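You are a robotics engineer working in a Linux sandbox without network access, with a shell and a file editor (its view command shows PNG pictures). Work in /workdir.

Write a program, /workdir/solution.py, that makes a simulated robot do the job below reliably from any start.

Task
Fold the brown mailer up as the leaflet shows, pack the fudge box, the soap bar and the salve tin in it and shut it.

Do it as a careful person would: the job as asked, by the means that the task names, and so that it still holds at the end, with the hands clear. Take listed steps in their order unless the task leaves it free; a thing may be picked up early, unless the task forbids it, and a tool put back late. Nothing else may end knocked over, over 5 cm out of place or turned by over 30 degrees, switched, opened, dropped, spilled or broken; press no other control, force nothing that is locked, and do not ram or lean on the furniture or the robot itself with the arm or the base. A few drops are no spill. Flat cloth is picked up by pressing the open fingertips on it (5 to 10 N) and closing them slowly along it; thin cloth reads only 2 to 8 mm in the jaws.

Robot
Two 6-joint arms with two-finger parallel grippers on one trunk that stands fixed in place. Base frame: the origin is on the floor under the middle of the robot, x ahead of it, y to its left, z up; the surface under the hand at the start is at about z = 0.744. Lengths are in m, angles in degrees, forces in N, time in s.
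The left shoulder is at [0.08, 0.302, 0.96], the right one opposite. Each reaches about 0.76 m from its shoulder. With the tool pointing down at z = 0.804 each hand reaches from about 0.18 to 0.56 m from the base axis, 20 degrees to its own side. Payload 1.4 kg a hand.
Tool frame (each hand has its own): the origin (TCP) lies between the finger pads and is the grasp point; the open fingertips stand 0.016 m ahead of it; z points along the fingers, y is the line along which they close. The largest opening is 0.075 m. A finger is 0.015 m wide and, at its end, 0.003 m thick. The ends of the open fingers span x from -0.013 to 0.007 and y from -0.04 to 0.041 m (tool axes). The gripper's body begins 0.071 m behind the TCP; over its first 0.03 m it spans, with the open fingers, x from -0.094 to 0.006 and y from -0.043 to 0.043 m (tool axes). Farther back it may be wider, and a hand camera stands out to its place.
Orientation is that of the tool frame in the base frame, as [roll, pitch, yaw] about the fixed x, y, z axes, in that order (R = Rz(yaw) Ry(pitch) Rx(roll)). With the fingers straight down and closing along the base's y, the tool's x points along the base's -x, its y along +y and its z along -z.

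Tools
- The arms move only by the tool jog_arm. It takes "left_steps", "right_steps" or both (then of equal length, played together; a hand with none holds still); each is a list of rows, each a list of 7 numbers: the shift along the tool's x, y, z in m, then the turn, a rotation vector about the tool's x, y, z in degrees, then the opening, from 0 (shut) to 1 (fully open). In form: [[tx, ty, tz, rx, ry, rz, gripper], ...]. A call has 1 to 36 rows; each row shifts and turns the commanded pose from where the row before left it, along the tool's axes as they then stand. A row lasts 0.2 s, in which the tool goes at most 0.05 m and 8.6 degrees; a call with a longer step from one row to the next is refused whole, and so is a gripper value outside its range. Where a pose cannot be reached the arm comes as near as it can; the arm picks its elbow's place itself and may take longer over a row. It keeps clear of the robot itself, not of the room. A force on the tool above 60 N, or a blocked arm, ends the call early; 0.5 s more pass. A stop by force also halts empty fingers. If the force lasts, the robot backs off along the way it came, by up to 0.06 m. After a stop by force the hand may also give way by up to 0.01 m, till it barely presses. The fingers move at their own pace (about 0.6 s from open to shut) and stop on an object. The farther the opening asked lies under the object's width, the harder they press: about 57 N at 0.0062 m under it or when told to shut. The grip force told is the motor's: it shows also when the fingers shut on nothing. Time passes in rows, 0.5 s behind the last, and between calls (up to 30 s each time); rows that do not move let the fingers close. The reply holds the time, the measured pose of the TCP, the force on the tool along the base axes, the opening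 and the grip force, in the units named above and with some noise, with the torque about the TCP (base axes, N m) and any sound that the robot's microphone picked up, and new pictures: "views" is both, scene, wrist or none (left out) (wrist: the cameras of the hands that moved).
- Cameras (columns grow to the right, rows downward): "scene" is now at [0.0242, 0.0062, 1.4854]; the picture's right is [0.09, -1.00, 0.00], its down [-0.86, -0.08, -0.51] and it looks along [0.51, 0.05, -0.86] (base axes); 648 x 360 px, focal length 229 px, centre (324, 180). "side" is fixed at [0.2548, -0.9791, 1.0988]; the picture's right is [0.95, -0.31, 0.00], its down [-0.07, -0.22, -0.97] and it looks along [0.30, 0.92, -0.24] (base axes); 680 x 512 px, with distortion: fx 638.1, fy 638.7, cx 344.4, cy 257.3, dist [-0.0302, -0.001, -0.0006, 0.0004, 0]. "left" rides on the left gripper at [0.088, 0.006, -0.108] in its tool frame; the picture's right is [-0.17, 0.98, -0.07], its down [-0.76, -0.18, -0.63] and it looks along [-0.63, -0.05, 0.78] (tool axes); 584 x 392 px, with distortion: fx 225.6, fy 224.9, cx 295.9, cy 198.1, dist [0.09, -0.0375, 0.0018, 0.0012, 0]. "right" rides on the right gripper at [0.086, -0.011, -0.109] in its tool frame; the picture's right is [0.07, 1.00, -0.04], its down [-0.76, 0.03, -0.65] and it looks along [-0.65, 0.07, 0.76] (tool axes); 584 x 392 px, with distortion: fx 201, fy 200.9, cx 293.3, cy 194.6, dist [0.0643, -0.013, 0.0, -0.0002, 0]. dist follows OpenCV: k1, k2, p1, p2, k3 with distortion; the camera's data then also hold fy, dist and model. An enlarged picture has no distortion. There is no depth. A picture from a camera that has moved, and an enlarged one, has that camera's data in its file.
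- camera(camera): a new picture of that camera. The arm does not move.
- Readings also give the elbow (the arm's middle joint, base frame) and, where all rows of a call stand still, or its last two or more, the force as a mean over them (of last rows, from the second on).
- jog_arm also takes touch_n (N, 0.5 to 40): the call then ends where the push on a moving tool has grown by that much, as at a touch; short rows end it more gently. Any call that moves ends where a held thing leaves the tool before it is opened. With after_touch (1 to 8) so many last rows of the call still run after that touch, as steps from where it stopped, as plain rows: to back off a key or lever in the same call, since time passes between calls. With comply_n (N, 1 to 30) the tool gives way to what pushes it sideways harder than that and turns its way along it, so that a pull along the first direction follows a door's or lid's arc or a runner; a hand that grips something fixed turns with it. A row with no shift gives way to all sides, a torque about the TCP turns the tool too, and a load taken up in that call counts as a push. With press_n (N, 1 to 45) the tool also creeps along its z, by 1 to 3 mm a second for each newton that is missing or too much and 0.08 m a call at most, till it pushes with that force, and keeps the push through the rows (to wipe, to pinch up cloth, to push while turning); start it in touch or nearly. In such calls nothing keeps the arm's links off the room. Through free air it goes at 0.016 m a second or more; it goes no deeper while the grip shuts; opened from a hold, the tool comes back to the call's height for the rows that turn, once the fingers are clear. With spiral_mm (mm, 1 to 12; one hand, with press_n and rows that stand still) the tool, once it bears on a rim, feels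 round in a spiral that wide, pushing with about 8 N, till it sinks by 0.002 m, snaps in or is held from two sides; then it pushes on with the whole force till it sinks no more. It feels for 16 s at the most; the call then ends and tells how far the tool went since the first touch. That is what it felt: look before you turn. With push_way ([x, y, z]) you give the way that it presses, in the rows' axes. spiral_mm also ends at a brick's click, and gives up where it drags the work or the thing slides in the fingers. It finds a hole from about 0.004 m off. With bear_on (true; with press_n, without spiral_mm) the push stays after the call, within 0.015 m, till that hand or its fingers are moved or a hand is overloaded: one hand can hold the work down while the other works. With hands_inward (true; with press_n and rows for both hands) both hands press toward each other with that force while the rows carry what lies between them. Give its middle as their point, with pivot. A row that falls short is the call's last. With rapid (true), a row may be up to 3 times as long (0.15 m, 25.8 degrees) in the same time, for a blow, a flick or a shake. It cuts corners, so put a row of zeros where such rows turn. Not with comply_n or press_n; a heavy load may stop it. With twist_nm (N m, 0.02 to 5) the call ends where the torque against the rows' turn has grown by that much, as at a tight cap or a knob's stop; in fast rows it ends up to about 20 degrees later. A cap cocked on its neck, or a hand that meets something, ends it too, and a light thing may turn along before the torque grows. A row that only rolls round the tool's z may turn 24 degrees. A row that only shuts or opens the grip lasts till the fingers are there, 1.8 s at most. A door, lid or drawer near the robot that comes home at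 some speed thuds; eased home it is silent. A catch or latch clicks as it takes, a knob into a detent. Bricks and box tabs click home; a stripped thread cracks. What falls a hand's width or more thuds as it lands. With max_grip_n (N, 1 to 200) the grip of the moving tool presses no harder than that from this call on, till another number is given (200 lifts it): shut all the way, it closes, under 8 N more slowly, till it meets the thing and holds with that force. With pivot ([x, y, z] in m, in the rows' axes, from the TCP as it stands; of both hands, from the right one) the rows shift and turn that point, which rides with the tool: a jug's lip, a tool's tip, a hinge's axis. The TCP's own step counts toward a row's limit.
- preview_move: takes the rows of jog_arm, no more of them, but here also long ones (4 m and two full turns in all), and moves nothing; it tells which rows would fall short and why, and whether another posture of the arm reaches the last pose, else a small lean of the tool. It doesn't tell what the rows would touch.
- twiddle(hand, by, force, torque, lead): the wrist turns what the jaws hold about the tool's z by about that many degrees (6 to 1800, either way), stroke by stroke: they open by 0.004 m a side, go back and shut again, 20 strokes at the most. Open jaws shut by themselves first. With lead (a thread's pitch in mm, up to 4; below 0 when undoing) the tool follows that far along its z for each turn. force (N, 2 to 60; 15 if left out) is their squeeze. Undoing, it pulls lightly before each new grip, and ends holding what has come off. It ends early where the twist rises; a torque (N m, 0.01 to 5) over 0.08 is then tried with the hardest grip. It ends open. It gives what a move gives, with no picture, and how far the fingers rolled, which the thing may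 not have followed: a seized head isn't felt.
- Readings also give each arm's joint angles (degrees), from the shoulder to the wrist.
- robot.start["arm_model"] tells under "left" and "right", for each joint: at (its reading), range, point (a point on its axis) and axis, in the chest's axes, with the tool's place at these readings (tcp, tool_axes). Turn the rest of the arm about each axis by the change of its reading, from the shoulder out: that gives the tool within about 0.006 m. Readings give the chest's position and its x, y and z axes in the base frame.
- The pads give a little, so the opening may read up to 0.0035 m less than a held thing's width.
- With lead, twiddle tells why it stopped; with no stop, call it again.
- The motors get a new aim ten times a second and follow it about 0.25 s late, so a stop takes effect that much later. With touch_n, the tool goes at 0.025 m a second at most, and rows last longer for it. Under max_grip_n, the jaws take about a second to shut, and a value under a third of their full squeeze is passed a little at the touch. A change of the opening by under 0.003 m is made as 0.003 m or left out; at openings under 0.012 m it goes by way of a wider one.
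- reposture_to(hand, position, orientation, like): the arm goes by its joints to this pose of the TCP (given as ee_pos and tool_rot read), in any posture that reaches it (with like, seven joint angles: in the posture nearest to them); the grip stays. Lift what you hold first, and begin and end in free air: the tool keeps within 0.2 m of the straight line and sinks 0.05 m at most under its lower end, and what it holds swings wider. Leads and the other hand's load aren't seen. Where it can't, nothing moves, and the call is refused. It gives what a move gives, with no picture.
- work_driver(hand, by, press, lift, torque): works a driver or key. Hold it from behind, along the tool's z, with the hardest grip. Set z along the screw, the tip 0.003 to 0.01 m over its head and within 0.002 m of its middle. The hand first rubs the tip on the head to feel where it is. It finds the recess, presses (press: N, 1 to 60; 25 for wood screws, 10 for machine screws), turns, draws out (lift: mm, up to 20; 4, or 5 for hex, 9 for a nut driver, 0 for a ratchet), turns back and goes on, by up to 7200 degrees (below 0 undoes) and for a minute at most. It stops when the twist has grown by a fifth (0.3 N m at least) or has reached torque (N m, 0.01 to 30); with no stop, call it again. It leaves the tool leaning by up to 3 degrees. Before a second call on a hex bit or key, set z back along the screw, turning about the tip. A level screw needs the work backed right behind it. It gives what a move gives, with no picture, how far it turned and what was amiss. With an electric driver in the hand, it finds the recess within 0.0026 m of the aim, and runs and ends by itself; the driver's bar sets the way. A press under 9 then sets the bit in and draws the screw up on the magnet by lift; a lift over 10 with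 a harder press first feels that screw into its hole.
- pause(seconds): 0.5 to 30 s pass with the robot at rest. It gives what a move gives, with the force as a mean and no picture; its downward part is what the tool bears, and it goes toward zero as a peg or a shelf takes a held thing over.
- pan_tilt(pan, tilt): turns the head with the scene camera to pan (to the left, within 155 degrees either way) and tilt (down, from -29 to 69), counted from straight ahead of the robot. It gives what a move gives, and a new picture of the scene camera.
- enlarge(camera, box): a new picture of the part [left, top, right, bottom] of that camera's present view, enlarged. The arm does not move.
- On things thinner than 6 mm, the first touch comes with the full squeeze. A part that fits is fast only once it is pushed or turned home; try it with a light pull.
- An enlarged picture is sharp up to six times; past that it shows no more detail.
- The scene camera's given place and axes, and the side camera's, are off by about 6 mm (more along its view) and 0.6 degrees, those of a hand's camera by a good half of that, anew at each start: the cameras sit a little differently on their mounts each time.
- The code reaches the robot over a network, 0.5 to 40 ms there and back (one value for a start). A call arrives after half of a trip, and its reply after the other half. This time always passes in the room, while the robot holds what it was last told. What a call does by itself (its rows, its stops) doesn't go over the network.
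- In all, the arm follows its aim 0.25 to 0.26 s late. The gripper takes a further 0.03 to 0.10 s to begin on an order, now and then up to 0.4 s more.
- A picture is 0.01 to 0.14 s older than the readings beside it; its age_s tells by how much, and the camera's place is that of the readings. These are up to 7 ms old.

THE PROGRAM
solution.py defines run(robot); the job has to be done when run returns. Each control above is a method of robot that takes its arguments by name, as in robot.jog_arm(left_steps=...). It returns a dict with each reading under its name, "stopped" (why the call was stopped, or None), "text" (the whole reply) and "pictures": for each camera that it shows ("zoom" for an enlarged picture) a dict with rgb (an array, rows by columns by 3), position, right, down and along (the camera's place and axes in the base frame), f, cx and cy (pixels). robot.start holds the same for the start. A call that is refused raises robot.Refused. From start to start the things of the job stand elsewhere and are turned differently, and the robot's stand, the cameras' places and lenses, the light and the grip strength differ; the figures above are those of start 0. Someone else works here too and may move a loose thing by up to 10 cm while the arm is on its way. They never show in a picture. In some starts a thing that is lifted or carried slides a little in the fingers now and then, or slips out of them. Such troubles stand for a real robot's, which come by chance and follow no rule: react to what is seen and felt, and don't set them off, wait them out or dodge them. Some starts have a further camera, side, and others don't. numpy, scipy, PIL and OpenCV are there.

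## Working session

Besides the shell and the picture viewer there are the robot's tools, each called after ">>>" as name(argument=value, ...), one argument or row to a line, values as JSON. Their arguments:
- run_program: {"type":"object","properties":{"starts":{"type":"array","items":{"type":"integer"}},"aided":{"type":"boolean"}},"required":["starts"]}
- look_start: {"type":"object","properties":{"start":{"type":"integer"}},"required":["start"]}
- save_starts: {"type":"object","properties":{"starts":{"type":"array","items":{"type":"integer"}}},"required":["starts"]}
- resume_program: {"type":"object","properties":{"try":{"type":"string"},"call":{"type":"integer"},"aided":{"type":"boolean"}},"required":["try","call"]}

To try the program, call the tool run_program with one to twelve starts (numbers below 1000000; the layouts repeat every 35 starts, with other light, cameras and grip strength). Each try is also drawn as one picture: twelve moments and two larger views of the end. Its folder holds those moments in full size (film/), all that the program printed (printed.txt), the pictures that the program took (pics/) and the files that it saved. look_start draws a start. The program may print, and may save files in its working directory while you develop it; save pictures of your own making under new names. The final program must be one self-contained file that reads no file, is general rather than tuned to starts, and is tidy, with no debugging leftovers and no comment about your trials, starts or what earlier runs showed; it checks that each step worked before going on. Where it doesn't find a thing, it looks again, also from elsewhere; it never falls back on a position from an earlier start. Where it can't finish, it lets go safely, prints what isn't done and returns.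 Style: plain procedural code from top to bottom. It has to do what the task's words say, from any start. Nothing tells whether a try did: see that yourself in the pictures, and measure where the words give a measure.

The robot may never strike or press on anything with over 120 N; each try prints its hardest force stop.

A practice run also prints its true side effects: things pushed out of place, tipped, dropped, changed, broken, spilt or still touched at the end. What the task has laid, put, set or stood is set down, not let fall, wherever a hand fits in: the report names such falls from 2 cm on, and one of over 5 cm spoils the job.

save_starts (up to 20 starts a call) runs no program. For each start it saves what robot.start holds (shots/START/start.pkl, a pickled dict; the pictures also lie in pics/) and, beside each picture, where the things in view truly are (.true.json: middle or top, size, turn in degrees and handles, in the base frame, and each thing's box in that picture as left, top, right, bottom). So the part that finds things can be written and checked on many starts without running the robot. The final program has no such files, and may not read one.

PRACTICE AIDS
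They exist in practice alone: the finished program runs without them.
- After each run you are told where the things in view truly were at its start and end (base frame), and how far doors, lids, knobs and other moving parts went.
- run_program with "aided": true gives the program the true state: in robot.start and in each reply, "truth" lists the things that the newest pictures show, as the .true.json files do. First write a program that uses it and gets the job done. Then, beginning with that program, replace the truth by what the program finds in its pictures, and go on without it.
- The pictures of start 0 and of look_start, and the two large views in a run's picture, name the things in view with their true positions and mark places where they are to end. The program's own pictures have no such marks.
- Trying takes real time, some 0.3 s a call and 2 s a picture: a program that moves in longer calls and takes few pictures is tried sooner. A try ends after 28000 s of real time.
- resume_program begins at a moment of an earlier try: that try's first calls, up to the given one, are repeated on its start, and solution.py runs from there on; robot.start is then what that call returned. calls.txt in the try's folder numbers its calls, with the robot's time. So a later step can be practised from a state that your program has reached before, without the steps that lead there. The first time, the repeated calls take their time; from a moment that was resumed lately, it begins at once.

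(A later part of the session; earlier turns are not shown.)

View /workdir/runs/187_start235/film.png

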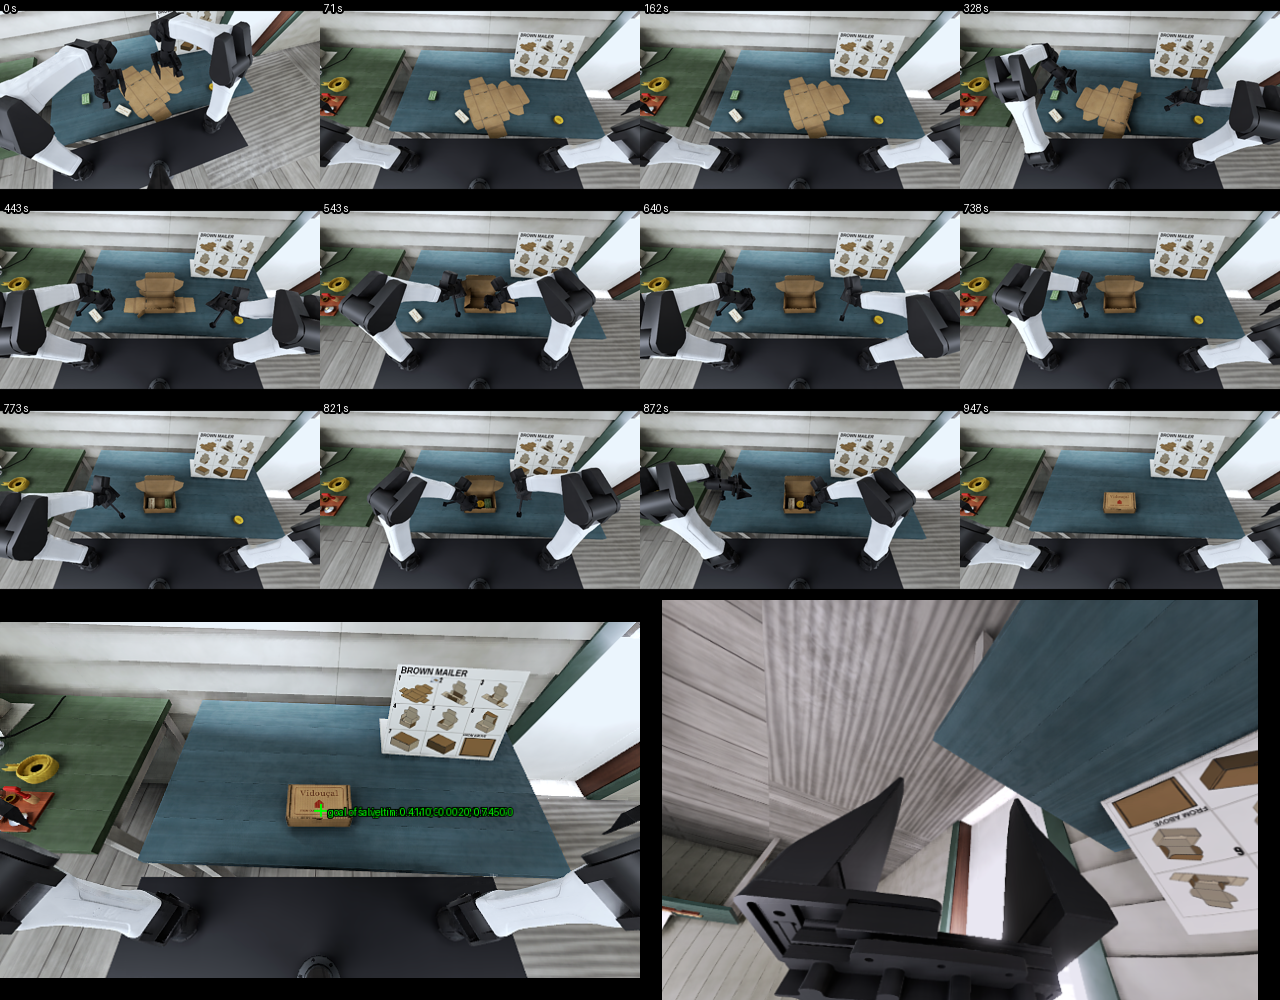

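>>> run_program(
  starts=[236,237,238,239,240,241,242,243,244,245,265,269],
)

```text
start 236: the program ran to its end; ended at 842 s after 532 calls; force stops 0; side effects: none; picture: runs/188_start236/film.png
truly, at the start (base frame, m): brown mailer middle [0.376, 0.077, 0.737], turned -64.0 degrees; fudge box middle [0.344, 0.386, 0.746], turned -169.0 degrees; brown mailer inside top [0.38, 0.079, 0.738], turned -64.0 degrees; soap bar middle [0.383, 0.308, 0.746], turned 23.0 degrees; salve tin middle [0.487, -0.283, 0.746], turned 120.0 degrees; brown mailer front wall middle [0.294, 0.037, 0.737], turned to 0.0 degrees (shut 90.0, open 0.0); brown mailer right front ear middle [0.349, -0.072, 0.737], turned to -0.0 degrees (shut 90.0, open 0.0); brown mailer right outer wall middle [0.434, -0.041, 0.737], turned to -0.0 degrees (shut 90.0, open 0.0); brown mailer left front ear middle [0.242, 0.146, 0.737], turned to -0.0 degrees (shut 90.0, open 0.0); brown mailer right wall top middle [0.45, -0.073, 0.737], turned to 0.0 degrees (shut 90.0, open 0.0); brown mailer left outer wall middle [0.318, 0.194, 0.737], turned to -0.0 degrees (shut 90.0, open 0.0); brown mailer left wall top middle [0.303, 0.227, 0.737], turned to 0.0 degrees (shut 90.0, open 0.0); brown mailer left inner wall middle [0.287, 0.258, 0.737], turned to 0.0 degrees (shut 90.0, open 0.0); brown mailer right inner wall middle [0.465, -0.105, 0.737], turned to 0.0 degrees (shut 90.0, open 0.0); brown mailer left back ear middle [0.404, 0.225, 0.737], turned to 0.0 degrees (shut 90.0, open 0.0); brown mailer back wall middle [0.458, 0.117, 0.737], turned to -0.0 degrees (shut 90.0, open 0.0)
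truly, at the end (base frame, m): brown mailer middle [0.396, 0.002, 0.737], turned -89.0 degrees; fudge box middle [0.4, 0.06, 0.749], turned 180.0 degrees; brown mailer inside top [0.4, 0.002, 0.738], turned -89.0 degrees; soap bar middle [0.404, -0.055, 0.749], turned 1.0 degrees; salve tin middle [0.399, 0.003, 0.749], turned 76.0 degrees
truly, parts that move: brown mailer front wall turns from 90 (shut) to 0 (open) degrees: 0 at the start, 0 to 160.5 on the way, 89.2 at the end; brown mailer right front ear turns from 90 (shut) to 0 (open) degrees: -0 at the start, -75.5 to 155.7 on the way, 89.5 at the end; brown mailer right outer wall turns from 90 (shut) to 0 (open) degrees: -0 at the start, -0 to 90.5 on the way, 89.6 at the end; brown mailer left front ear turns from 90 (shut) to 0 (open) degrees: -0 at the start, -75.5 to 157.7 on the way, 89.5 at the end; brown mailer right wall top turns from 90 (shut) to 0 (open) degrees: 0 at the start, -0.4 to 94 on the way, 88.4 at the end; brown mailer left outer wall turns from 90 (shut) to 0 (open) degrees: -0 at the start, -0 to 90.4 on the way, 89.6 at the end; brown mailer left wall top turns from 90 (shut) to 0 (open) degrees: 0 at the start, 0 to 98.5 on the way, 91.6 at the end; brown mailer left inner wall turns from 90 (shut) to 0 (open) degrees: 0 at the start, 0 to 106.3 on the way, 87.7 at the end

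start 237: the program ran to its end; ended at 971 s after 618 calls; force stops 0; side effects: none; picture: runs/188_start237/film.png
truly, at the start (base frame, m): brown mailer middle [0.279, -0.008, 0.745], turned -85.0 degrees; fudge box middle [0.504, 0.252, 0.754], turned -103.0 degrees; brown mailer inside top [0.283, -0.008, 0.746], turned -85.0 degrees; soap bar middle [0.335, 0.347, 0.754], turned 103.0 degrees; salve tin middle [0.235, -0.309, 0.753], turned 169.0 degrees; brown mailer right back ear middle [0.379, -0.122, 0.745], turned to 0.0 degrees (shut 90.0, open 0.0); brown mailer right outer wall middle [0.29, -0.139, 0.745], turned to -0.0 degrees (shut 90.0, open 0.0); brown mailer left inner wall middle [0.262, 0.193, 0.745], turned to 0.0 degrees (shut 90.0, open 0.0); brown mailer left wall top middle [0.265, 0.158, 0.745], turned to 0.0 degrees (shut 90.0, open 0.0); brown mailer left back ear middle [0.359, 0.12, 0.745], turned to 0.0 degrees (shut 90.0, open 0.0); brown mailer back wall middle [0.371, -0.001, 0.745], turned to -0.0 degrees (shut 90.0, open 0.0); brown mailer right wall top middle [0.293, -0.175, 0.745], turned to 0.0 degrees (shut 90.0, open 0.0); brown mailer left outer wall middle [0.268, 0.122, 0.745], turned to -0.0 degrees (shut 90.0, open 0.0); brown mailer right inner wall middle [0.296, -0.21, 0.745], turned to 0.0 degrees (shut 90.0, open 0.0); brown mailer right front ear middle [0.2, -0.137, 0.745], turned to -0.0 degrees (shut 90.0, open 0.0); brown mailer right lid wing middle [0.47, -0.104, 0.745], turned to 0.0 degrees (shut 90.0, open 0.0)
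truly, at the end (base frame, m): brown mailer middle [0.418, 0.0, 0.745], turned -89.0 degrees; fudge box middle [0.42, 0.056, 0.757], turned 179.0 degrees; brown mailer inside top [0.422, 0.0, 0.746], turned -89.0 degrees; soap bar middle [0.422, -0.054, 0.757], turned 2.0 degrees; salve tin middle [0.421, 0.002, 0.756], turned 110.0 degrees
truly, parts that move: brown mailer right back ear turns from 90 (shut) to 0 (open) degrees: 0 at the start, -76.8 to 155.8 on the way, 89.5 at the end; brown mailer right outer wall turns from 90 (shut) to 0 (open) degrees: -0 at the start, -0 to 90.4 on the way, 89.6 at the end; brown mailer left inner wall turns from 90 (shut) to 0 (open) degrees: 0 at the start, 0 to 119 on the way, 86.5 at the end; brown mailer left wall top turns from 90 (shut) to 0 (open) degrees: 0 at the start, 0 to 98.6 on the way, 92.9 at the end; brown mailer left back ear turns from 90 (shut) to 0 (open) degrees: 0 at the start, -76.8 to 153.3 on the way, 89.5 at the end; brown mailer back wall turns from 90 (shut) to 0 (open) degrees: -0 at the start, -0 to 162 on the way, 91.1 at the end; brown mailer right wall top turns from 90 (shut) to 0 (open) degrees: 0 at the start, -0.4 to 99 on the way, 93.4 at the end; brown mailer left outer wall turns from 90 (shut) to 0 (open) degrees: -0 at the start, -0 to 90.4 on the way, 89.6 at the end

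start 238: the program ran to its end; ended at 755 s after 491 calls; force stops 1, the hardest at 60 N; side effects: none; picture: runs/188_start238/film.png
truly, at the start (base frame, m): brown mailer middle [0.455, -0.214, 0.734], turned 149.0 degrees; fudge box middle [0.44, 0.283, 0.743], turned 81.0 degrees; brown mailer inside top [0.453, -0.218, 0.736], turned 149.0 degrees; soap bar middle [0.551, 0.169, 0.742], turned 69.0 degrees; salve tin middle [0.472, -0.636, 0.742], turned -151.0 degrees; brown mailer right back ear middle [0.305, -0.228, 0.734], turned to -0.0 degrees (shut 90.0, open 0.0); brown mailer back wall middle [0.408, -0.292, 0.734], turned to -0.0 degrees (shut 90.0, open 0.0); brown mailer right lid wing middle [0.266, -0.311, 0.734], turned to 0.0 degrees (shut 90.0, open 0.0); brown mailer lid middle [0.361, -0.369, 0.734], turned to -0.0 degrees (shut 90.0, open 0.0); brown mailer right outer wall middle [0.344, -0.146, 0.734], turned to -0.0 degrees (shut 90.0, open 0.0); brown mailer right wall top middle [0.313, -0.127, 0.734], turned to -0.0 degrees (shut 90.0, open 0.0); brown mailer right inner wall middle [0.283, -0.109, 0.734], turned to -0.0 degrees (shut 90.0, open 0.0); brown mailer tuck flap middle [0.316, -0.443, 0.734], turned to -0.0 degrees (shut 90.0, open 0.0); brown mailer left back ear middle [0.512, -0.354, 0.734], turned to 0.0 degrees (shut 90.0, open 0.0); brown mailer left lid wing middle [0.455, -0.428, 0.734], turned to 0.0 degrees (shut 90.0, open 0.0); brown mailer right front ear middle [0.399, -0.074, 0.734], turned to -0.0 degrees (shut 90.0, open 0.0)
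truly, at the end (base frame, m): brown mailer middle [0.398, -0.004, 0.734], turned -89.0 degrees; fudge box middle [0.414, 0.43, 0.743], turned 81.0 degrees; brown mailer inside top [0.402, -0.004, 0.736], turned -89.0 degrees; soap bar middle [0.55, 0.417, 0.742], turned 69.0 degrees; salve tin middle [0.472, -0.636, 0.742], turned -151.0 degrees
truly, parts that move: brown mailer right back ear turns from 90 (shut) to 0 (open) degrees: -0 at the start, -61.9 to 154 on the way, 88.8 at the end; brown mailer back wall turns from 90 (shut) to 0 (open) degrees: -0 at the start, -0.1 to 157.2 on the way, 88.5 at the end; brown mailer right lid wing turns from 90 (shut) to 0 (open) degrees: 0 at the start, 0 to 0.1 on the way, 0.1 at the end; brown mailer lid turns from 90 (shut) to 0 (open) degrees: -0 at the start, -15.4 to 3.3 on the way, -3.2 at the end; brown mailer right outer wall turns from 90 (shut) to 0 (open) degrees: -0 at the start, -0 to 0.7 on the way, 0.2 at the end; brown mailer right wall top turns from 90 (shut) to 0 (open) degrees: -0 at the start, -0.4 to -0 on the way, -0.1 at the end; brown mailer right inner wall turns from 90 (shut) to 0 (open) degrees: -0 at the start, -0 to 0.4 on the way, 0.3 at the end; brown mailer tuck flap turns from 90 (shut) to 0 (open) degrees: -0 at the start, -0 to 44.9 on the way, 19.5 at the end
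Trouble in rolling the side walls over them: an arm was stopped on its way
Trouble in rolling the side walls over them: the left inner wall did not go over the ears
Trouble in rolling the side walls over them: the left inner wall did not go over the ears
Not done: rolling the side walls over them, packing the goods, folding the lid's wings, shutting the lid.

start 239: the program ran to its end; ended at 868 s after 559 calls; force stops 0; side effects: none; picture: runs/188_start239/film.png
truly, at the start (base frame, m): brown mailer middle [0.453, 0.154, 0.751], turned -141.0 degrees; fudge box middle [0.386, 0.383, 0.759], turned 86.0 degrees; brown mailer inside top [0.456, 0.151, 0.753], turned -141.0 degrees; soap bar middle [0.293, 0.428, 0.76], turned -20.0 degrees; salve tin middle [0.508, -0.343, 0.759], turned 163.0 degrees; brown mailer right inner wall middle [0.297, 0.026, 0.751], turned to 0.0 degrees (shut 90.0, open 0.0); brown mailer right wall top middle [0.324, 0.048, 0.751], turned to 0.0 degrees (shut 90.0, open 0.0); brown mailer right outer wall middle [0.352, 0.071, 0.751], turned to -0.0 degrees (shut 90.0, open 0.0); brown mailer right back ear middle [0.417, 0.007, 0.751], turned to 0.0 degrees (shut 90.0, open 0.0); brown mailer right front ear middle [0.302, 0.147, 0.751], turned to -0.0 degrees (shut 90.0, open 0.0); brown mailer front wall middle [0.395, 0.224, 0.751], turned to 0.0 degrees (shut 90.0, open 0.0); brown mailer right lid wing middle [0.483, -0.057, 0.751], turned to 0.0 degrees (shut 90.0, open 0.0); brown mailer left front ear middle [0.49, 0.301, 0.751], turned to -0.0 degrees (shut 90.0, open 0.0); brown mailer back wall middle [0.511, 0.083, 0.751], turned to -0.0 degrees (shut 90.0, open 0.0); brown mailer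 lid middle [0.568, 0.014, 0.751], turned to -0.0 degrees (shut 90.0, open 0.0); brown mailer left outer wall middle [0.554, 0.237, 0.751], turned to -0.0 degrees (shut 90.0, open 0.0)
truly, at the end (base frame, m): brown mailer middle [0.406, 0.005, 0.751], turned -90.0 degrees; fudge box middle [0.412, 0.062, 0.762], turned -2.0 degrees; brown mailer inside top [0.41, 0.005, 0.753], turned -90.0 degrees; soap bar middle [0.408, -0.05, 0.763], turned 179.0 degrees; salve tin middle [0.408, 0.007, 0.762], turned -115.0 degrees
truly, parts that move: brown mailer right inner wall turns from 90 (shut) to 0 (open) degrees: 0 at the start, 0 to 119 on the way, 86.8 at the end; brown mailer right wall top turns from 90 (shut) to 0 (open) degrees: 0 at the start, -0.3 to 98.3 on the way, 92.6 at the end; brown mailer right outer wall turns from 90 (shut) to 0 (open) degrees: -0 at the start, -0 to 90.4 on the way, 89.6 at the end; brown mailer right back ear turns from 90 (shut) to 0 (open) degrees: 0 at the start, -69.7 to 150.5 on the way, 89.5 at the end; brown mailer right front ear turns from 90 (shut) to 0 (open) degrees: -0 at the start, -75.3 to 154.6 on the way, 89.5 at the end; brown mailer front wall turns from 90 (shut) to 0 (open) degrees: 0 at the start, 0 to 160.4 on the way, 89.3 at the end; brown mailer right lid wing turns from 90 (shut) to 0 (open) degrees: 0 at the start, 0 to 158.6 on the way, 91 at the end; brown mailer left front ear turns from 90 (shut) to 0 (open) degrees: -0 at the start, -75.3 to 157.7 on the way, 89.5 at the end

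start 240: the program ran to its end; ended at 909 s after 578 calls; force stops 0; side effects: none; picture: runs/188_start240/film.png
truly, at the start (base frame, m): brown mailer middle [0.454, 0.115, 0.734], turned -85.0 degrees; fudge box middle [0.457, -0.29, 0.742], turned -153.0 degrees; brown mailer inside top [0.458, 0.115, 0.736], turned -85.0 degrees; soap bar middle [0.386, 0.464, 0.743], turned 105.0 degrees; salve tin middle [0.593, 0.329, 0.743], turned -179.0 degrees; brown mailer left wall top middle [0.438, 0.281, 0.734], turned to 0.0 degrees (shut 90.0, open 0.0); brown mailer left front ear middle [0.353, 0.227, 0.734], turned to -0.0 degrees (shut 90.0, open 0.0); brown mailer left inner wall middle [0.435, 0.316, 0.734], turned to 0.0 degrees (shut 90.0, open 0.0); brown mailer left outer wall middle [0.441, 0.245, 0.734], turned to -0.0 degrees (shut 90.0, open 0.0); brown mailer right front ear middle [0.376, -0.015, 0.734], turned to -0.0 degrees (shut 90.0, open 0.0); brown mailer front wall middle [0.363, 0.106, 0.734], turned to 0.0 degrees (shut 90.0, open 0.0); brown mailer left back ear middle [0.532, 0.244, 0.734], turned to 0.0 degrees (shut 90.0, open 0.0); brown mailer right outer wall middle [0.466, -0.016, 0.734], turned to -0.0 degrees (shut 90.0, open 0.0); brown mailer right wall top middle [0.47, -0.051, 0.734], turned to 0.0 degrees (shut 90.0, open 0.0); brown mailer right inner wall middle [0.473, -0.087, 0.734], turned to 0.0 degrees (shut 90.0, open 0.0); brown mailer back wall middle [0.545, 0.123, 0.734], turned to -0.0 degrees (shut 90.0, open 0.0)
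truly, at the end (base frame, m): brown mailer middle [0.399, 0.004, 0.734], turned -89.0 degrees; fudge box middle [0.407, 0.063, 0.745], turned -180.0 degrees; brown mailer inside top [0.403, 0.004, 0.736], turned -89.0 degrees; soap bar middle [0.404, -0.052, 0.746], turned 2.0 degrees; salve tin middle [0.404, 0.007, 0.746], turned 140.0 degrees
truly, parts that move: brown mailer left wall top turns from 90 (shut) to 0 (open) degrees: 0 at the start, 0 to 98.5 on the way, 93.2 at the end; brown mailer left front ear turns from 90 (shut) to 0 (open) degrees: -0 at the start, -75.4 to 163.5 on the way, 89.7 at the end; brown mailer left inner wall turns from 90 (shut) to 0 (open) degrees: 0 at the start, 0 to 117 on the way, 86.1 at the end; brown mailer left outer wall turns from 90 (shut) to 0 (open) degrees: -0 at the start, -1.8 to 90.4 on the way, 89.6 at the end; brown mailer right front ear turns from 90 (shut) to 0 (open) degrees: -0 at the start, -75.4 to 158.8 on the way, 89.5 at the end; brown mailer front wall turns from 90 (shut) to 0 (open) degrees: 0 at the start, 0 to 160.4 on the way, 89.3 at the end; brown mailer left back ear turns from 90 (shut) to 0 (open) degrees: 0 at the start, -73.5 to 149.7 on the way, 89.5 at the end; brown mailer right outer wall turns from 90 (shut) to 0 (open) degrees: -0 at the start, -0 to 90.4 on the way, 89.6 at the end

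start 241: the program ran to its end; ended at 894 s after 566 calls; force stops 0; side effects: none; picture: runs/188_start241/film.png
truly, at the start (base frame, m): brown mailer middle [0.453, 0.089, 0.735], turned -79.0 degrees; fudge box middle [0.478, 0.407, 0.743], turned -63.0 degrees; brown mailer inside top [0.457, 0.089, 0.736], turned -79.0 degrees; soap bar middle [0.345, -0.313, 0.743], turned -117.0 degrees; salve tin middle [0.723, 0.325, 0.743], turned 106.0 degrees; brown mailer right front ear middle [0.387, -0.048, 0.735], turned to -0.0 degrees (shut 90.0, open 0.0); brown mailer front wall middle [0.363, 0.071, 0.735], turned to 0.0 degrees (shut 90.0, open 0.0); brown mailer left front ear middle [0.342, 0.191, 0.735], turned to -0.0 degrees (shut 90.0, open 0.0); brown mailer right outer wall middle [0.478, -0.04, 0.735], turned to -0.0 degrees (shut 90.0, open 0.0); brown mailer right wall top middle [0.485, -0.075, 0.735], turned to 0.0 degrees (shut 90.0, open 0.0); brown mailer right inner wall middle [0.491, -0.11, 0.735], turned to 0.0 degrees (shut 90.0, open 0.0); brown mailer left wall top middle [0.422, 0.252, 0.735], turned to 0.0 degrees (shut 90.0, open 0.0); brown mailer left inner wall middle [0.415, 0.287, 0.735], turned to 0.0 degrees (shut 90.0, open 0.0); brown mailer left outer wall middle [0.428, 0.217, 0.735], turned to -0.0 degrees (shut 90.0, open 0.0); brown mailer left back ear middle [0.519, 0.225, 0.735], turned to 0.0 degrees (shut 90.0, open 0.0); brown mailer right back ear middle [0.565, -0.013, 0.735], turned to 0.0 degrees (shut 90.0, open 0.0)
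truly, at the end (base frame, m): brown mailer middle [0.414, 0.007, 0.735], turned -89.0 degrees; fudge box middle [0.419, 0.068, 0.746], turned 0.0 degrees; brown mailer inside top [0.418, 0.008, 0.736], turned -89.0 degrees; soap bar middle [0.417, -0.05, 0.746], turned -178.0 degrees; salve tin middle [0.418, 0.011, 0.746], turned 60.0 degrees
truly, parts that move: brown mailer right front ear turns from 90 (shut) to 0 (open) degrees: -0 at the start, -75.2 to 150.4 on the way, 89.5 at the end; brown mailer front wall turns from 90 (shut) to 0 (open) degrees: 0 at the start, 0 to 160.3 on the way, 89.2 at the end; brown mailer left front ear turns from 90 (shut) to 0 (open) degrees: -0 at the start, -75.2 to 155.9 on the way, 89.5 at the end; brown mailer right outer wall turns from 90 (shut) to 0 (open) degrees: -0 at the start, -0.1 to 90.4 on the way, 89.6 at the end; brown mailer right wall top turns from 90 (shut) to 0 (open) degrees: 0 at the start, -0.5 to 98.2 on the way, 93 at the end; brown mailer right inner wall turns from 90 (shut) to 0 (open) degrees: 0 at the start, 0 to 109.5 on the way, 86.4 at the end; brown mailer left wall top turns from 90 (shut) to 0 (open) degrees: 0 at the start, 0 to 88.3 on the way, 87.4 at the end; brown mailer left inner wall turns from 90 (shut) to 0 (open) degrees: 0 at the start, 0 to 119.3 on the way, 92 at the end

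start 242: the program ran to its end; ended at 947 s after 609 calls; force stops 0; side effects: none; picture: runs/188_start242/film.png
truly, at the start (base frame, m): brown mailer middle [0.464, 0.019, 0.741], turned 155.0 degrees; fudge box middle [0.298, -0.293, 0.75], turned -94.0 degrees; brown mailer inside top [0.462, 0.015, 0.742], turned 155.0 degrees; soap bar middle [0.305, 0.357, 0.748], turned -25.0 degrees; salve tin middle [0.531, 0.307, 0.748], turned 143.0 degrees; brown mailer right lid wing middle [0.287, -0.099, 0.741], turned to 0.0 degrees (shut 90.0, open 0.0); brown mailer right back ear middle [0.316, -0.012, 0.741], turned to 0.0 degrees (shut 90.0, open 0.0); brown mailer right inner wall middle [0.281, 0.104, 0.741], turned to 0.0 degrees (shut 90.0, open 0.0); brown mailer right wall top middle [0.313, 0.089, 0.741], turned to 0.0 degrees (shut 90.0, open 0.0); brown mailer right outer wall middle [0.345, 0.074, 0.741], turned to -0.0 degrees (shut 90.0, open 0.0); brown mailer right front ear middle [0.392, 0.152, 0.741], turned to -0.0 degrees (shut 90.0, open 0.0); brown mailer lid middle [0.388, -0.146, 0.741], turned to -0.0 degrees (shut 90.0, open 0.0); brown mailer back wall middle [0.425, -0.064, 0.741], turned to -0.0 degrees (shut 90.0, open 0.0); brown mailer tuck flap middle [0.351, -0.224, 0.741], turned to -0.0 degrees (shut 90.0, open 0.0); brown mailer front wall middle [0.503, 0.102, 0.741], turned to 0.0 degrees (shut 90.0, open 0.0); brown mailer left lid wing middle [0.488, -0.193, 0.741], turned to 0.0 degrees (shut 90.0, open 0.0)
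truly, at the end (base frame, m): brown mailer middle [0.396, 0.014, 0.741], turned -89.0 degrees; fudge box middle [0.392, 0.07, 0.753], turned -180.0 degrees; brown mailer inside top [0.4, 0.014, 0.742], turned -89.0 degrees; soap bar middle [0.401, -0.038, 0.751], turned 1.0 degrees; salve tin middle [0.4, 0.014, 0.751], turned 136.0 degrees
truly, parts that move: brown mailer right lid wing turns from 90 (shut) to 0 (open) degrees: 0 at the start, 0 to 161.5 on the way, 92.7 at the end; brown mailer right back ear turns from 90 (shut) to 0 (open) degrees: 0 at the start, -73.7 to 150.8 on the way, 89.5 at the end; brown mailer right inner wall turns from 90 (shut) to 0 (open) degrees: 0 at the start, 0 to 110.7 on the way, 92.5 at the end; brown mailer right wall top turns from 90 (shut) to 0 (open) degrees: 0 at the start, -0.5 to 98.4 on the way, 86.9 at the end; brown mailer right outer wall turns from 90 (shut) to 0 (open) degrees: -0 at the start, -0 to 90.4 on the way, 89.6 at the end; brown mailer right front ear turns from 90 (shut) to 0 (open) degrees: -0 at the start, -76.4 to 157.4 on the way, 89.5 at the end; brown mailer lid turns from 90 (shut) to 0 (open) degrees: -0 at the start, -16.1 to 91.1 on the way, 91.1 at the end; brown mailer back wall turns from 90 (shut) to 0 (open) degrees: -0 at the start, -0 to 161 on the way, 91.2 at the end

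start 243: the program ran to its end; ended at 1084 s after 733 calls; force stops 0; side effects: none; picture: runs/188_start243/film.png
truly, at the start (base frame, m): brown mailer middle [0.463, 0.003, 0.74], turned -169.0 degrees; fudge box middle [0.435, 0.192, 0.748], turned 54.0 degrees; brown mailer inside top [0.464, -0.001, 0.742], turned -169.0 degrees; soap bar middle [0.558, 0.273, 0.749], turned 29.0 degrees; salve tin middle [0.319, -0.246, 0.749], turned -82.0 degrees; brown mailer right inner wall middle [0.265, -0.035, 0.74], turned to -0.0 degrees (shut 90.0, open 0.0); brown mailer right wall top middle [0.299, -0.028, 0.74], turned to -0.0 degrees (shut 90.0, open 0.0); brown mailer right outer wall middle [0.335, -0.022, 0.74], turned to -0.0 degrees (shut 90.0, open 0.0); brown mailer right back ear middle [0.361, -0.108, 0.74], turned to 0.0 degrees (shut 90.0, open 0.0); brown mailer right front ear middle [0.327, 0.069, 0.74], turned to -0.0 degrees (shut 90.0, open 0.0); brown mailer front wall middle [0.446, 0.092, 0.74], turned to 0.0 degrees (shut 90.0, open 0.0); brown mailer right lid wing middle [0.388, -0.197, 0.74], turned to 0.0 degrees (shut 90.0, open 0.0); brown mailer back wall middle [0.48, -0.087, 0.74], turned to -0.0 degrees (shut 90.0, open 0.0); brown mailer lid middle [0.497, -0.175, 0.74], turned to -0.0 degrees (shut 90.0, open 0.0); brown mailer left front ear middle [0.566, 0.114, 0.74], turned to -0.0 degrees (shut 90.0, open 0.0); brown mailer tuck flap middle [0.513, -0.26, 0.74], turned to -0.0 degrees (shut 90.0, open 0.0)
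truly, at the end (base frame, m): brown mailer middle [0.41, -0.001, 0.74], turned -89.0 degrees; fudge box middle [0.408, 0.058, 0.751], turned 1.0 degrees; brown mailer inside top [0.414, -0.001, 0.742], turned -89.0 degrees; soap bar middle [0.416, -0.052, 0.752], turned 0.0 degrees; salve tin middle [0.413, 0.003, 0.752], turned -142.0 degrees
truly, parts that move: brown mailer right inner wall turns from 90 (shut) to 0 (open) degrees: -0 at the start, -0 to 119.6 on the way, 87.7 at the end; brown mailer right wall top turns from 90 (shut) to 0 (open) degrees: -0 at the start, -0.5 to 94 on the way, 91.6 at the end; brown mailer right outer wall turns from 90 (shut) to 0 (open) degrees: -0 at the start, -0 to 90.4 on the way, 89.6 at the end; brown mailer right back ear turns from 90 (shut) to 0 (open) degrees: 0 at the start, -76 to 152.2 on the way, 89.5 at the end; brown mailer right front ear turns from 90 (shut) to 0 (open) degrees: -0 at the start, -75.4 to 160.6 on the way, 89.5 at the end; brown mailer front wall turns from 90 (shut) to 0 (open) degrees: 0 at the start, 0 to 160.3 on the way, 89.2 at the end; brown mailer right lid wing turns from 90 (shut) to 0 (open) degrees: 0 at the start, 0 to 157.5 on the way, 90.7 at the end; brown mailer back wall turns from 90 (shut) to 0 (open) degrees: -0 at the start, -0 to 161.8 on the way, 91.1 at the end

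start 244: the program ran to its end; ended at 929 s after 570 calls; force stops 0; side effects: none; picture: runs/188_start244/film.png
truly, at the start (base frame, m): brown mailer middle [0.324, -0.068, 0.745], turned -114.0 degrees; fudge box middle [0.53, 0.135, 0.754], turned 119.0 degrees; brown mailer inside top [0.327, -0.069, 0.747], turned -114.0 degrees; soap bar middle [0.232, 0.282, 0.754], turned 13.0 degrees; salve tin middle [0.334, -0.379, 0.754], turned 82.0 degrees; brown mailer left front ear middle [0.291, 0.08, 0.745], turned to -0.0 degrees (shut 90.0, open 0.0); brown mailer right back ear middle [0.356, -0.215, 0.745], turned to 0.0 degrees (shut 90.0, open 0.0); brown mailer right outer wall middle [0.27, -0.187, 0.745], turned to -0.0 degrees (shut 90.0, open 0.0); brown mailer left wall top middle [0.392, 0.085, 0.745], turned to 0.0 degrees (shut 90.0, open 0.0); brown mailer left outer wall middle [0.377, 0.052, 0.745], turned to -0.0 degrees (shut 90.0, open 0.0); brown mailer right wall top middle [0.255, -0.22, 0.745], turned to 0.0 degrees (shut 90.0, open 0.0); brown mailer left inner wall middle [0.406, 0.117, 0.745], turned to 0.0 degrees (shut 90.0, open 0.0); brown mailer right inner wall middle [0.241, -0.252, 0.745], turned to 0.0 degrees (shut 90.0, open 0.0); brown mailer right lid wing middle [0.444, -0.244, 0.745], turned to 0.0 degrees (shut 90.0, open 0.0); brown mailer back wall middle [0.407, -0.105, 0.745], turned to -0.0 degrees (shut 90.0, open 0.0); brown mailer front wall middle [0.24, -0.03, 0.745], turned to 0.0 degrees (shut 90.0, open 0.0)
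truly, at the end (base frame, m): brown mailer middle [0.363, -0.008, 0.745], turned -15.0 degrees; fudge box middle [0.547, 0.416, 0.754], turned 119.0 degrees; brown mailer inside top [0.364, -0.004, 0.747], turned -15.0 degrees; soap bar middle [0.294, 0.4, 0.754], turned 53.0 degrees; salve tin middle [0.334, -0.379, 0.754], turned 82.0 degrees
truly, parts that move: brown mailer left front ear turns from 90 (shut) to 0 (open) degrees: -0 at the start, -74.2 to -0 on the way, -37.9 at the end; brown mailer right back ear turns from 90 (shut) to 0 (open) degrees: 0 at the start, 0 to 0 on the way, 0 at the end; brown mailer right outer wall turns from 90 (shut) to 0 (open) degrees: -0 at the start, -0.2 to -0 on the way, 0 at the end; brown mailer left wall top turns from 90 (shut) to 0 (open) degrees: 0 at the start, 0 to 0 on the way, -0 at the end; brown mailer left outer wall turns from 90 (shut) to 0 (open) degrees: -0 at the start, -0 to -0 on the way, 0 at the end; brown mailer right wall top turns from 90 (shut) to 0 (open) degrees: 0 at the start, -0.4 to 0 on the way, -0.4 at the end; brown mailer left inner wall turns from 90 (shut) to 0 (open) degrees: 0 at the start, 0 to 0 on the way, 0 at the end; brown mailer right inner wall turns from 90 (shut) to 0 (open) degrees: 0 at the start, 0 to 0.5 on the way, 0.3 at the end
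Trouble in raising the back wall: the back wall does not stay up
Trouble in raising the back wall: the back wall does not stay up
Trouble in raising the back wall: the back wall does not stay up
Not done: raising the back wall, folding the ears in, rolling the side walls over them, packing the goods, folding the lid's wings, shutting the lid.

start 245: the program ran to its end; ended at 945 s after 597 calls; force stops 0; side effects: none; picture: runs/188_start245/film.png
truly, at the start (base frame, m): brown mailer middle [0.446, 0.127, 0.745], turned 25.0 degrees; fudge box middle [0.326, 0.448, 0.754], turned 38.0 degrees; brown mailer inside top [0.444, 0.131, 0.747], turned 25.0 degrees; soap bar middle [0.573, 0.342, 0.754], turned -110.0 degrees; salve tin middle [0.327, -0.161, 0.754], turned -31.0 degrees; brown mailer tuck flap middle [0.333, 0.37, 0.745], turned to -0.0 degrees (shut 90.0, open 0.0); brown mailer left inner wall middle [0.263, 0.042, 0.745], turned to -0.0 degrees (shut 90.0, open 0.0); brown mailer lid middle [0.369, 0.292, 0.745], turned to -0.0 degrees (shut 90.0, open 0.0); brown mailer left wall top middle [0.295, 0.057, 0.745], turned to -0.0 degrees (shut 90.0, open 0.0); brown mailer left outer wall middle [0.327, 0.072, 0.745], turned to -0.0 degrees (shut 90.0, open 0.0); brown mailer left front ear middle [0.374, -0.006, 0.745], turned to -0.0 degrees (shut 90.0, open 0.0); brown mailer left lid wing middle [0.268, 0.245, 0.745], turned to 0.0 degrees (shut 90.0, open 0.0); brown mailer right lid wing middle [0.47, 0.339, 0.745], turned to 0.0 degrees (shut 90.0, open 0.0); brown mailer back wall middle [0.407, 0.21, 0.745], turned to -0.0 degrees (shut 90.0, open 0.0); brown mailer left back ear middle [0.298, 0.158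, 0.745], turned to 0.0 degrees (shut 90.0, open 0.0); brown mailer right back ear middle [0.518, 0.26, 0.745], turned to 0.0 degrees (shut 90.0, open 0.0)
truly, at the end (base frame, m): brown mailer middle [0.411, -0.002, 0.746], turned -89.0 degrees; fudge box middle [0.41, 0.054, 0.757], turned 1.0 degrees; brown mailer inside top [0.415, -0.002, 0.747], turned -89.0 degrees; soap bar middle [0.411, -0.058, 0.757], turned -179.0 degrees; salve tin middle [0.413, -0.002, 0.757], turned -87.0 degrees
truly, parts that move: brown mailer tuck flap turns from 90 (shut) to 0 (open) degrees: -0 at the start, -0 to 118 on the way, 88.4 at the end; brown mailer left inner wall turns from 90 (shut) to 0 (open) degrees: -0 at the start, -0.3 to 110.6 on the way, 85.5 at the end; brown mailer lid turns from 90 (shut) to 0 (open) degrees: -0 at the start, -15.7 to 91.2 on the way, 91.2 at the end; brown mailer left wall top turns from 90 (shut) to 0 (open) degrees: -0 at the start, -0.4 to 98.2 on the way, 94.9 at the end; brown mailer left outer wall turns from 90 (shut) to 0 (open) degrees: -0 at the start, -0 to 90.4 on the way, 89.6 at the end; brown mailer left front ear turns from 90 (shut) to 0 (open) degrees: -0 at the start, -76.3 to 161.4 on the way, 89.5 at the end; brown mailer left lid wing turns from 90 (shut) to 0 (open) degrees: 0 at the start, 0 to 161.1 on the way, 92.7 at the end; brown mailer right lid wing turns from 90 (shut) to 0 (open) degrees: 0 at the start, 0 to 159.8 on the way, 91.9 at the end

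start 265: the program ran to its end; ended at 915 s after 580 calls; force stops 0; side effects: none; picture: runs/188_start265/film.png
truly, at the start (base frame, m): brown mailer middle [0.483, 0.014, 0.74], turned -59.0 degrees; fudge box middle [0.517, 0.261, 0.749], turned 97.0 degrees; brown mailer inside top [0.486, 0.016, 0.742], turned -59.0 degrees; soap bar middle [0.696, 0.271, 0.749], turned 2.0 degrees; salve tin middle [0.539, -0.289, 0.748], turned 110.0 degrees; brown mailer left inner wall middle [0.378, 0.187, 0.74], turned to 0.0 degrees (shut 90.0, open 0.0); brown mailer left wall top middle [0.396, 0.157, 0.74], turned to 0.0 degrees (shut 90.0, open 0.0); brown mailer left outer wall middle [0.415, 0.126, 0.74], turned to -0.0 degrees (shut 90.0, open 0.0); brown mailer left front ear middle [0.343, 0.071, 0.74], turned to -0.0 degrees (shut 90.0, open 0.0); brown mailer left back ear middle [0.497, 0.164, 0.74], turned to 0.0 degrees (shut 90.0, open 0.0); brown mailer front wall middle [0.405, -0.033, 0.74], turned to 0.0 degrees (shut 90.0, open 0.0); brown mailer left lid wing middle [0.581, 0.203, 0.74], turned to 0.0 degrees (shut 90.0, open 0.0); brown mailer right front ear middle [0.468, -0.136, 0.74], turned to -0.0 degrees (shut 90.0, open 0.0); brown mailer back wall middle [0.561, 0.062, 0.74], turned to -0.0 degrees (shut 90.0, open 0.0); brown mailer lid middle [0.638, 0.108, 0.74], turned to -0.0 degrees (shut 90.0, open 0.0); brown mailer right outer wall middle [0.551, -0.098, 0.74], turned to -0.0 degrees (shut 90.0, open 0.0)
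truly, at the end (base frame, m): brown mailer middle [0.401, 0.009, 0.74], turned -90.0 degrees; fudge box middle [0.399, 0.068, 0.752], turned 0.0 degrees; brown mailer inside top [0.405, 0.009, 0.742], turned -90.0 degrees; soap bar middle [0.408, -0.044, 0.752], turned 1.0 degrees; salve tin middle [0.404, 0.015, 0.751], turned 62.0 degrees
truly, parts that move: brown mailer left inner wall turns from 90 (shut) to 0 (open) degrees: 0 at the start, 0 to 120.3 on the way, 88.5 at the end; brown mailer left wall top turns from 90 (shut) to 0 (open) degrees: 0 at the start, 0 to 94 on the way, 90.9 at the end; brown mailer left outer wall turns from 90 (shut) to 0 (open) degrees: -0 at the start, -2 to 90.4 on the way, 89.6 at the end; brown mailer left front ear turns from 90 (shut) to 0 (open) degrees: -0 at the start, -76.3 to 158 on the way, 89.5 at the end; brown mailer left back ear turns from 90 (shut) to 0 (open) degrees: 0 at the start, -55.9 to 153.5 on the way, 89.5 at the end; brown mailer front wall turns from 90 (shut) to 0 (open) degrees: 0 at the start, 0 to 160.7 on the way, 89.2 at the end; brown mailer left lid wing turns from 90 (shut) to 0 (open) degrees: 0 at the start, 0 to 157.6 on the way, 90.5 at the end; brown mailer right front ear turns from 90 (shut) to 0 (open) degrees: -0 at the start, -76.3 to 156.5 on the way, 89.5 at the end

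start 269: the program ran to its end; ended at 1010 s after 627 calls; force stops 0; side effects: none; picture: runs/188_start269/film.png
truly, at the start (base frame, m): brown mailer middle [0.372, 0.004, 0.732], turned -42.0 degrees; fudge box middle [0.382, 0.309, 0.741], turned 169.0 degrees; brown mailer inside top [0.375, 0.007, 0.734], turned -42.0 degrees; soap bar middle [0.286, 0.228, 0.741], turned 62.0 degrees; salve tin middle [0.251, -0.271, 0.74], turned -87.0 degrees; brown mailer front wall middle [0.312, -0.064, 0.732], turned to 0.0 degrees (shut 90.0, open 0.0); brown mailer left front ear middle [0.222, 0.017, 0.732], turned to -0.0 degrees (shut 90.0, open 0.0); brown mailer left outer wall middle [0.274, 0.091, 0.732], turned to -0.0 degrees (shut 90.0, open 0.0); brown mailer left wall top middle [0.247, 0.115, 0.732], turned to 0.0 degrees (shut 90.0, open 0.0); brown mailer right front ear middle [0.403, -0.144, 0.732], turned to -0.0 degrees (shut 90.0, open 0.0); brown mailer left back ear middle [0.341, 0.152, 0.732], turned to 0.0 degrees (shut 90.0, open 0.0); brown mailer left inner wall middle [0.221, 0.138, 0.732], turned to 0.0 degrees (shut 90.0, open 0.0); brown mailer back wall middle [0.433, 0.073, 0.732], turned to -0.0 degrees (shut 90.0, open 0.0); brown mailer right outer wall middle [0.47, -0.083, 0.732], turned to -0.0 degrees (shut 90.0, open 0.0); brown mailer left lid wing middle [0.41, 0.214, 0.732], turned to 0.0 degrees (shut 90.0, open 0.0); brown mailer right wall top middle [0.497, -0.107, 0.732], turned to 0.0 degrees (shut 90.0, open 0.0)
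truly, at the end (base frame, m): brown mailer middle [0.402, -0.005, 0.732], turned -90.0 degrees; fudge box middle [0.406, 0.052, 0.744], turned 179.0 degrees; brown mailer inside top [0.406, -0.005, 0.734], turned -90.0 degrees; soap bar middle [0.409, -0.059, 0.744], turned 1.0 degrees; salve tin middle [0.404, -0.002, 0.743], turned -8.0 degrees
truly, parts that move: brown mailer front wall turns from 90 (shut) to 0 (open) degrees: 0 at the start, 0 to 160.9 on the way, 89.3 at the end; brown mailer left front ear turns from 90 (shut) to 0 (open) degrees: -0 at the start, -77.3 to 162.5 on the way, 89.7 at the end; brown mailer left outer wall turns from 90 (shut) to 0 (open) degrees: -0 at the start, -0 to 90.4 on the way, 89.6 at the end; brown mailer left wall top turns from 90 (shut) to 0 (open) degrees: 0 at the start, 0 to 98.8 on the way, 93.2 at the end; brown mailer right front ear turns from 90 (shut) to 0 (open) degrees: -0 at the start, -77.3 to 158.2 on the way, 89.5 at the end; brown mailer left back ear turns from 90 (shut) to 0 (open) degrees: 0 at the start, -65.7 to 151.8 on the way, 89.5 at the end; brown mailer left inner wall turns from 90 (shut) to 0 (open) degrees: 0 at the start, 0 to 109.6 on the way, 86.2 at the end; brown mailer back wall turns from 90 (shut) to 0 (open) degrees: -0 at the start, -0 to 159.3 on the way, 91.1 at the end
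```

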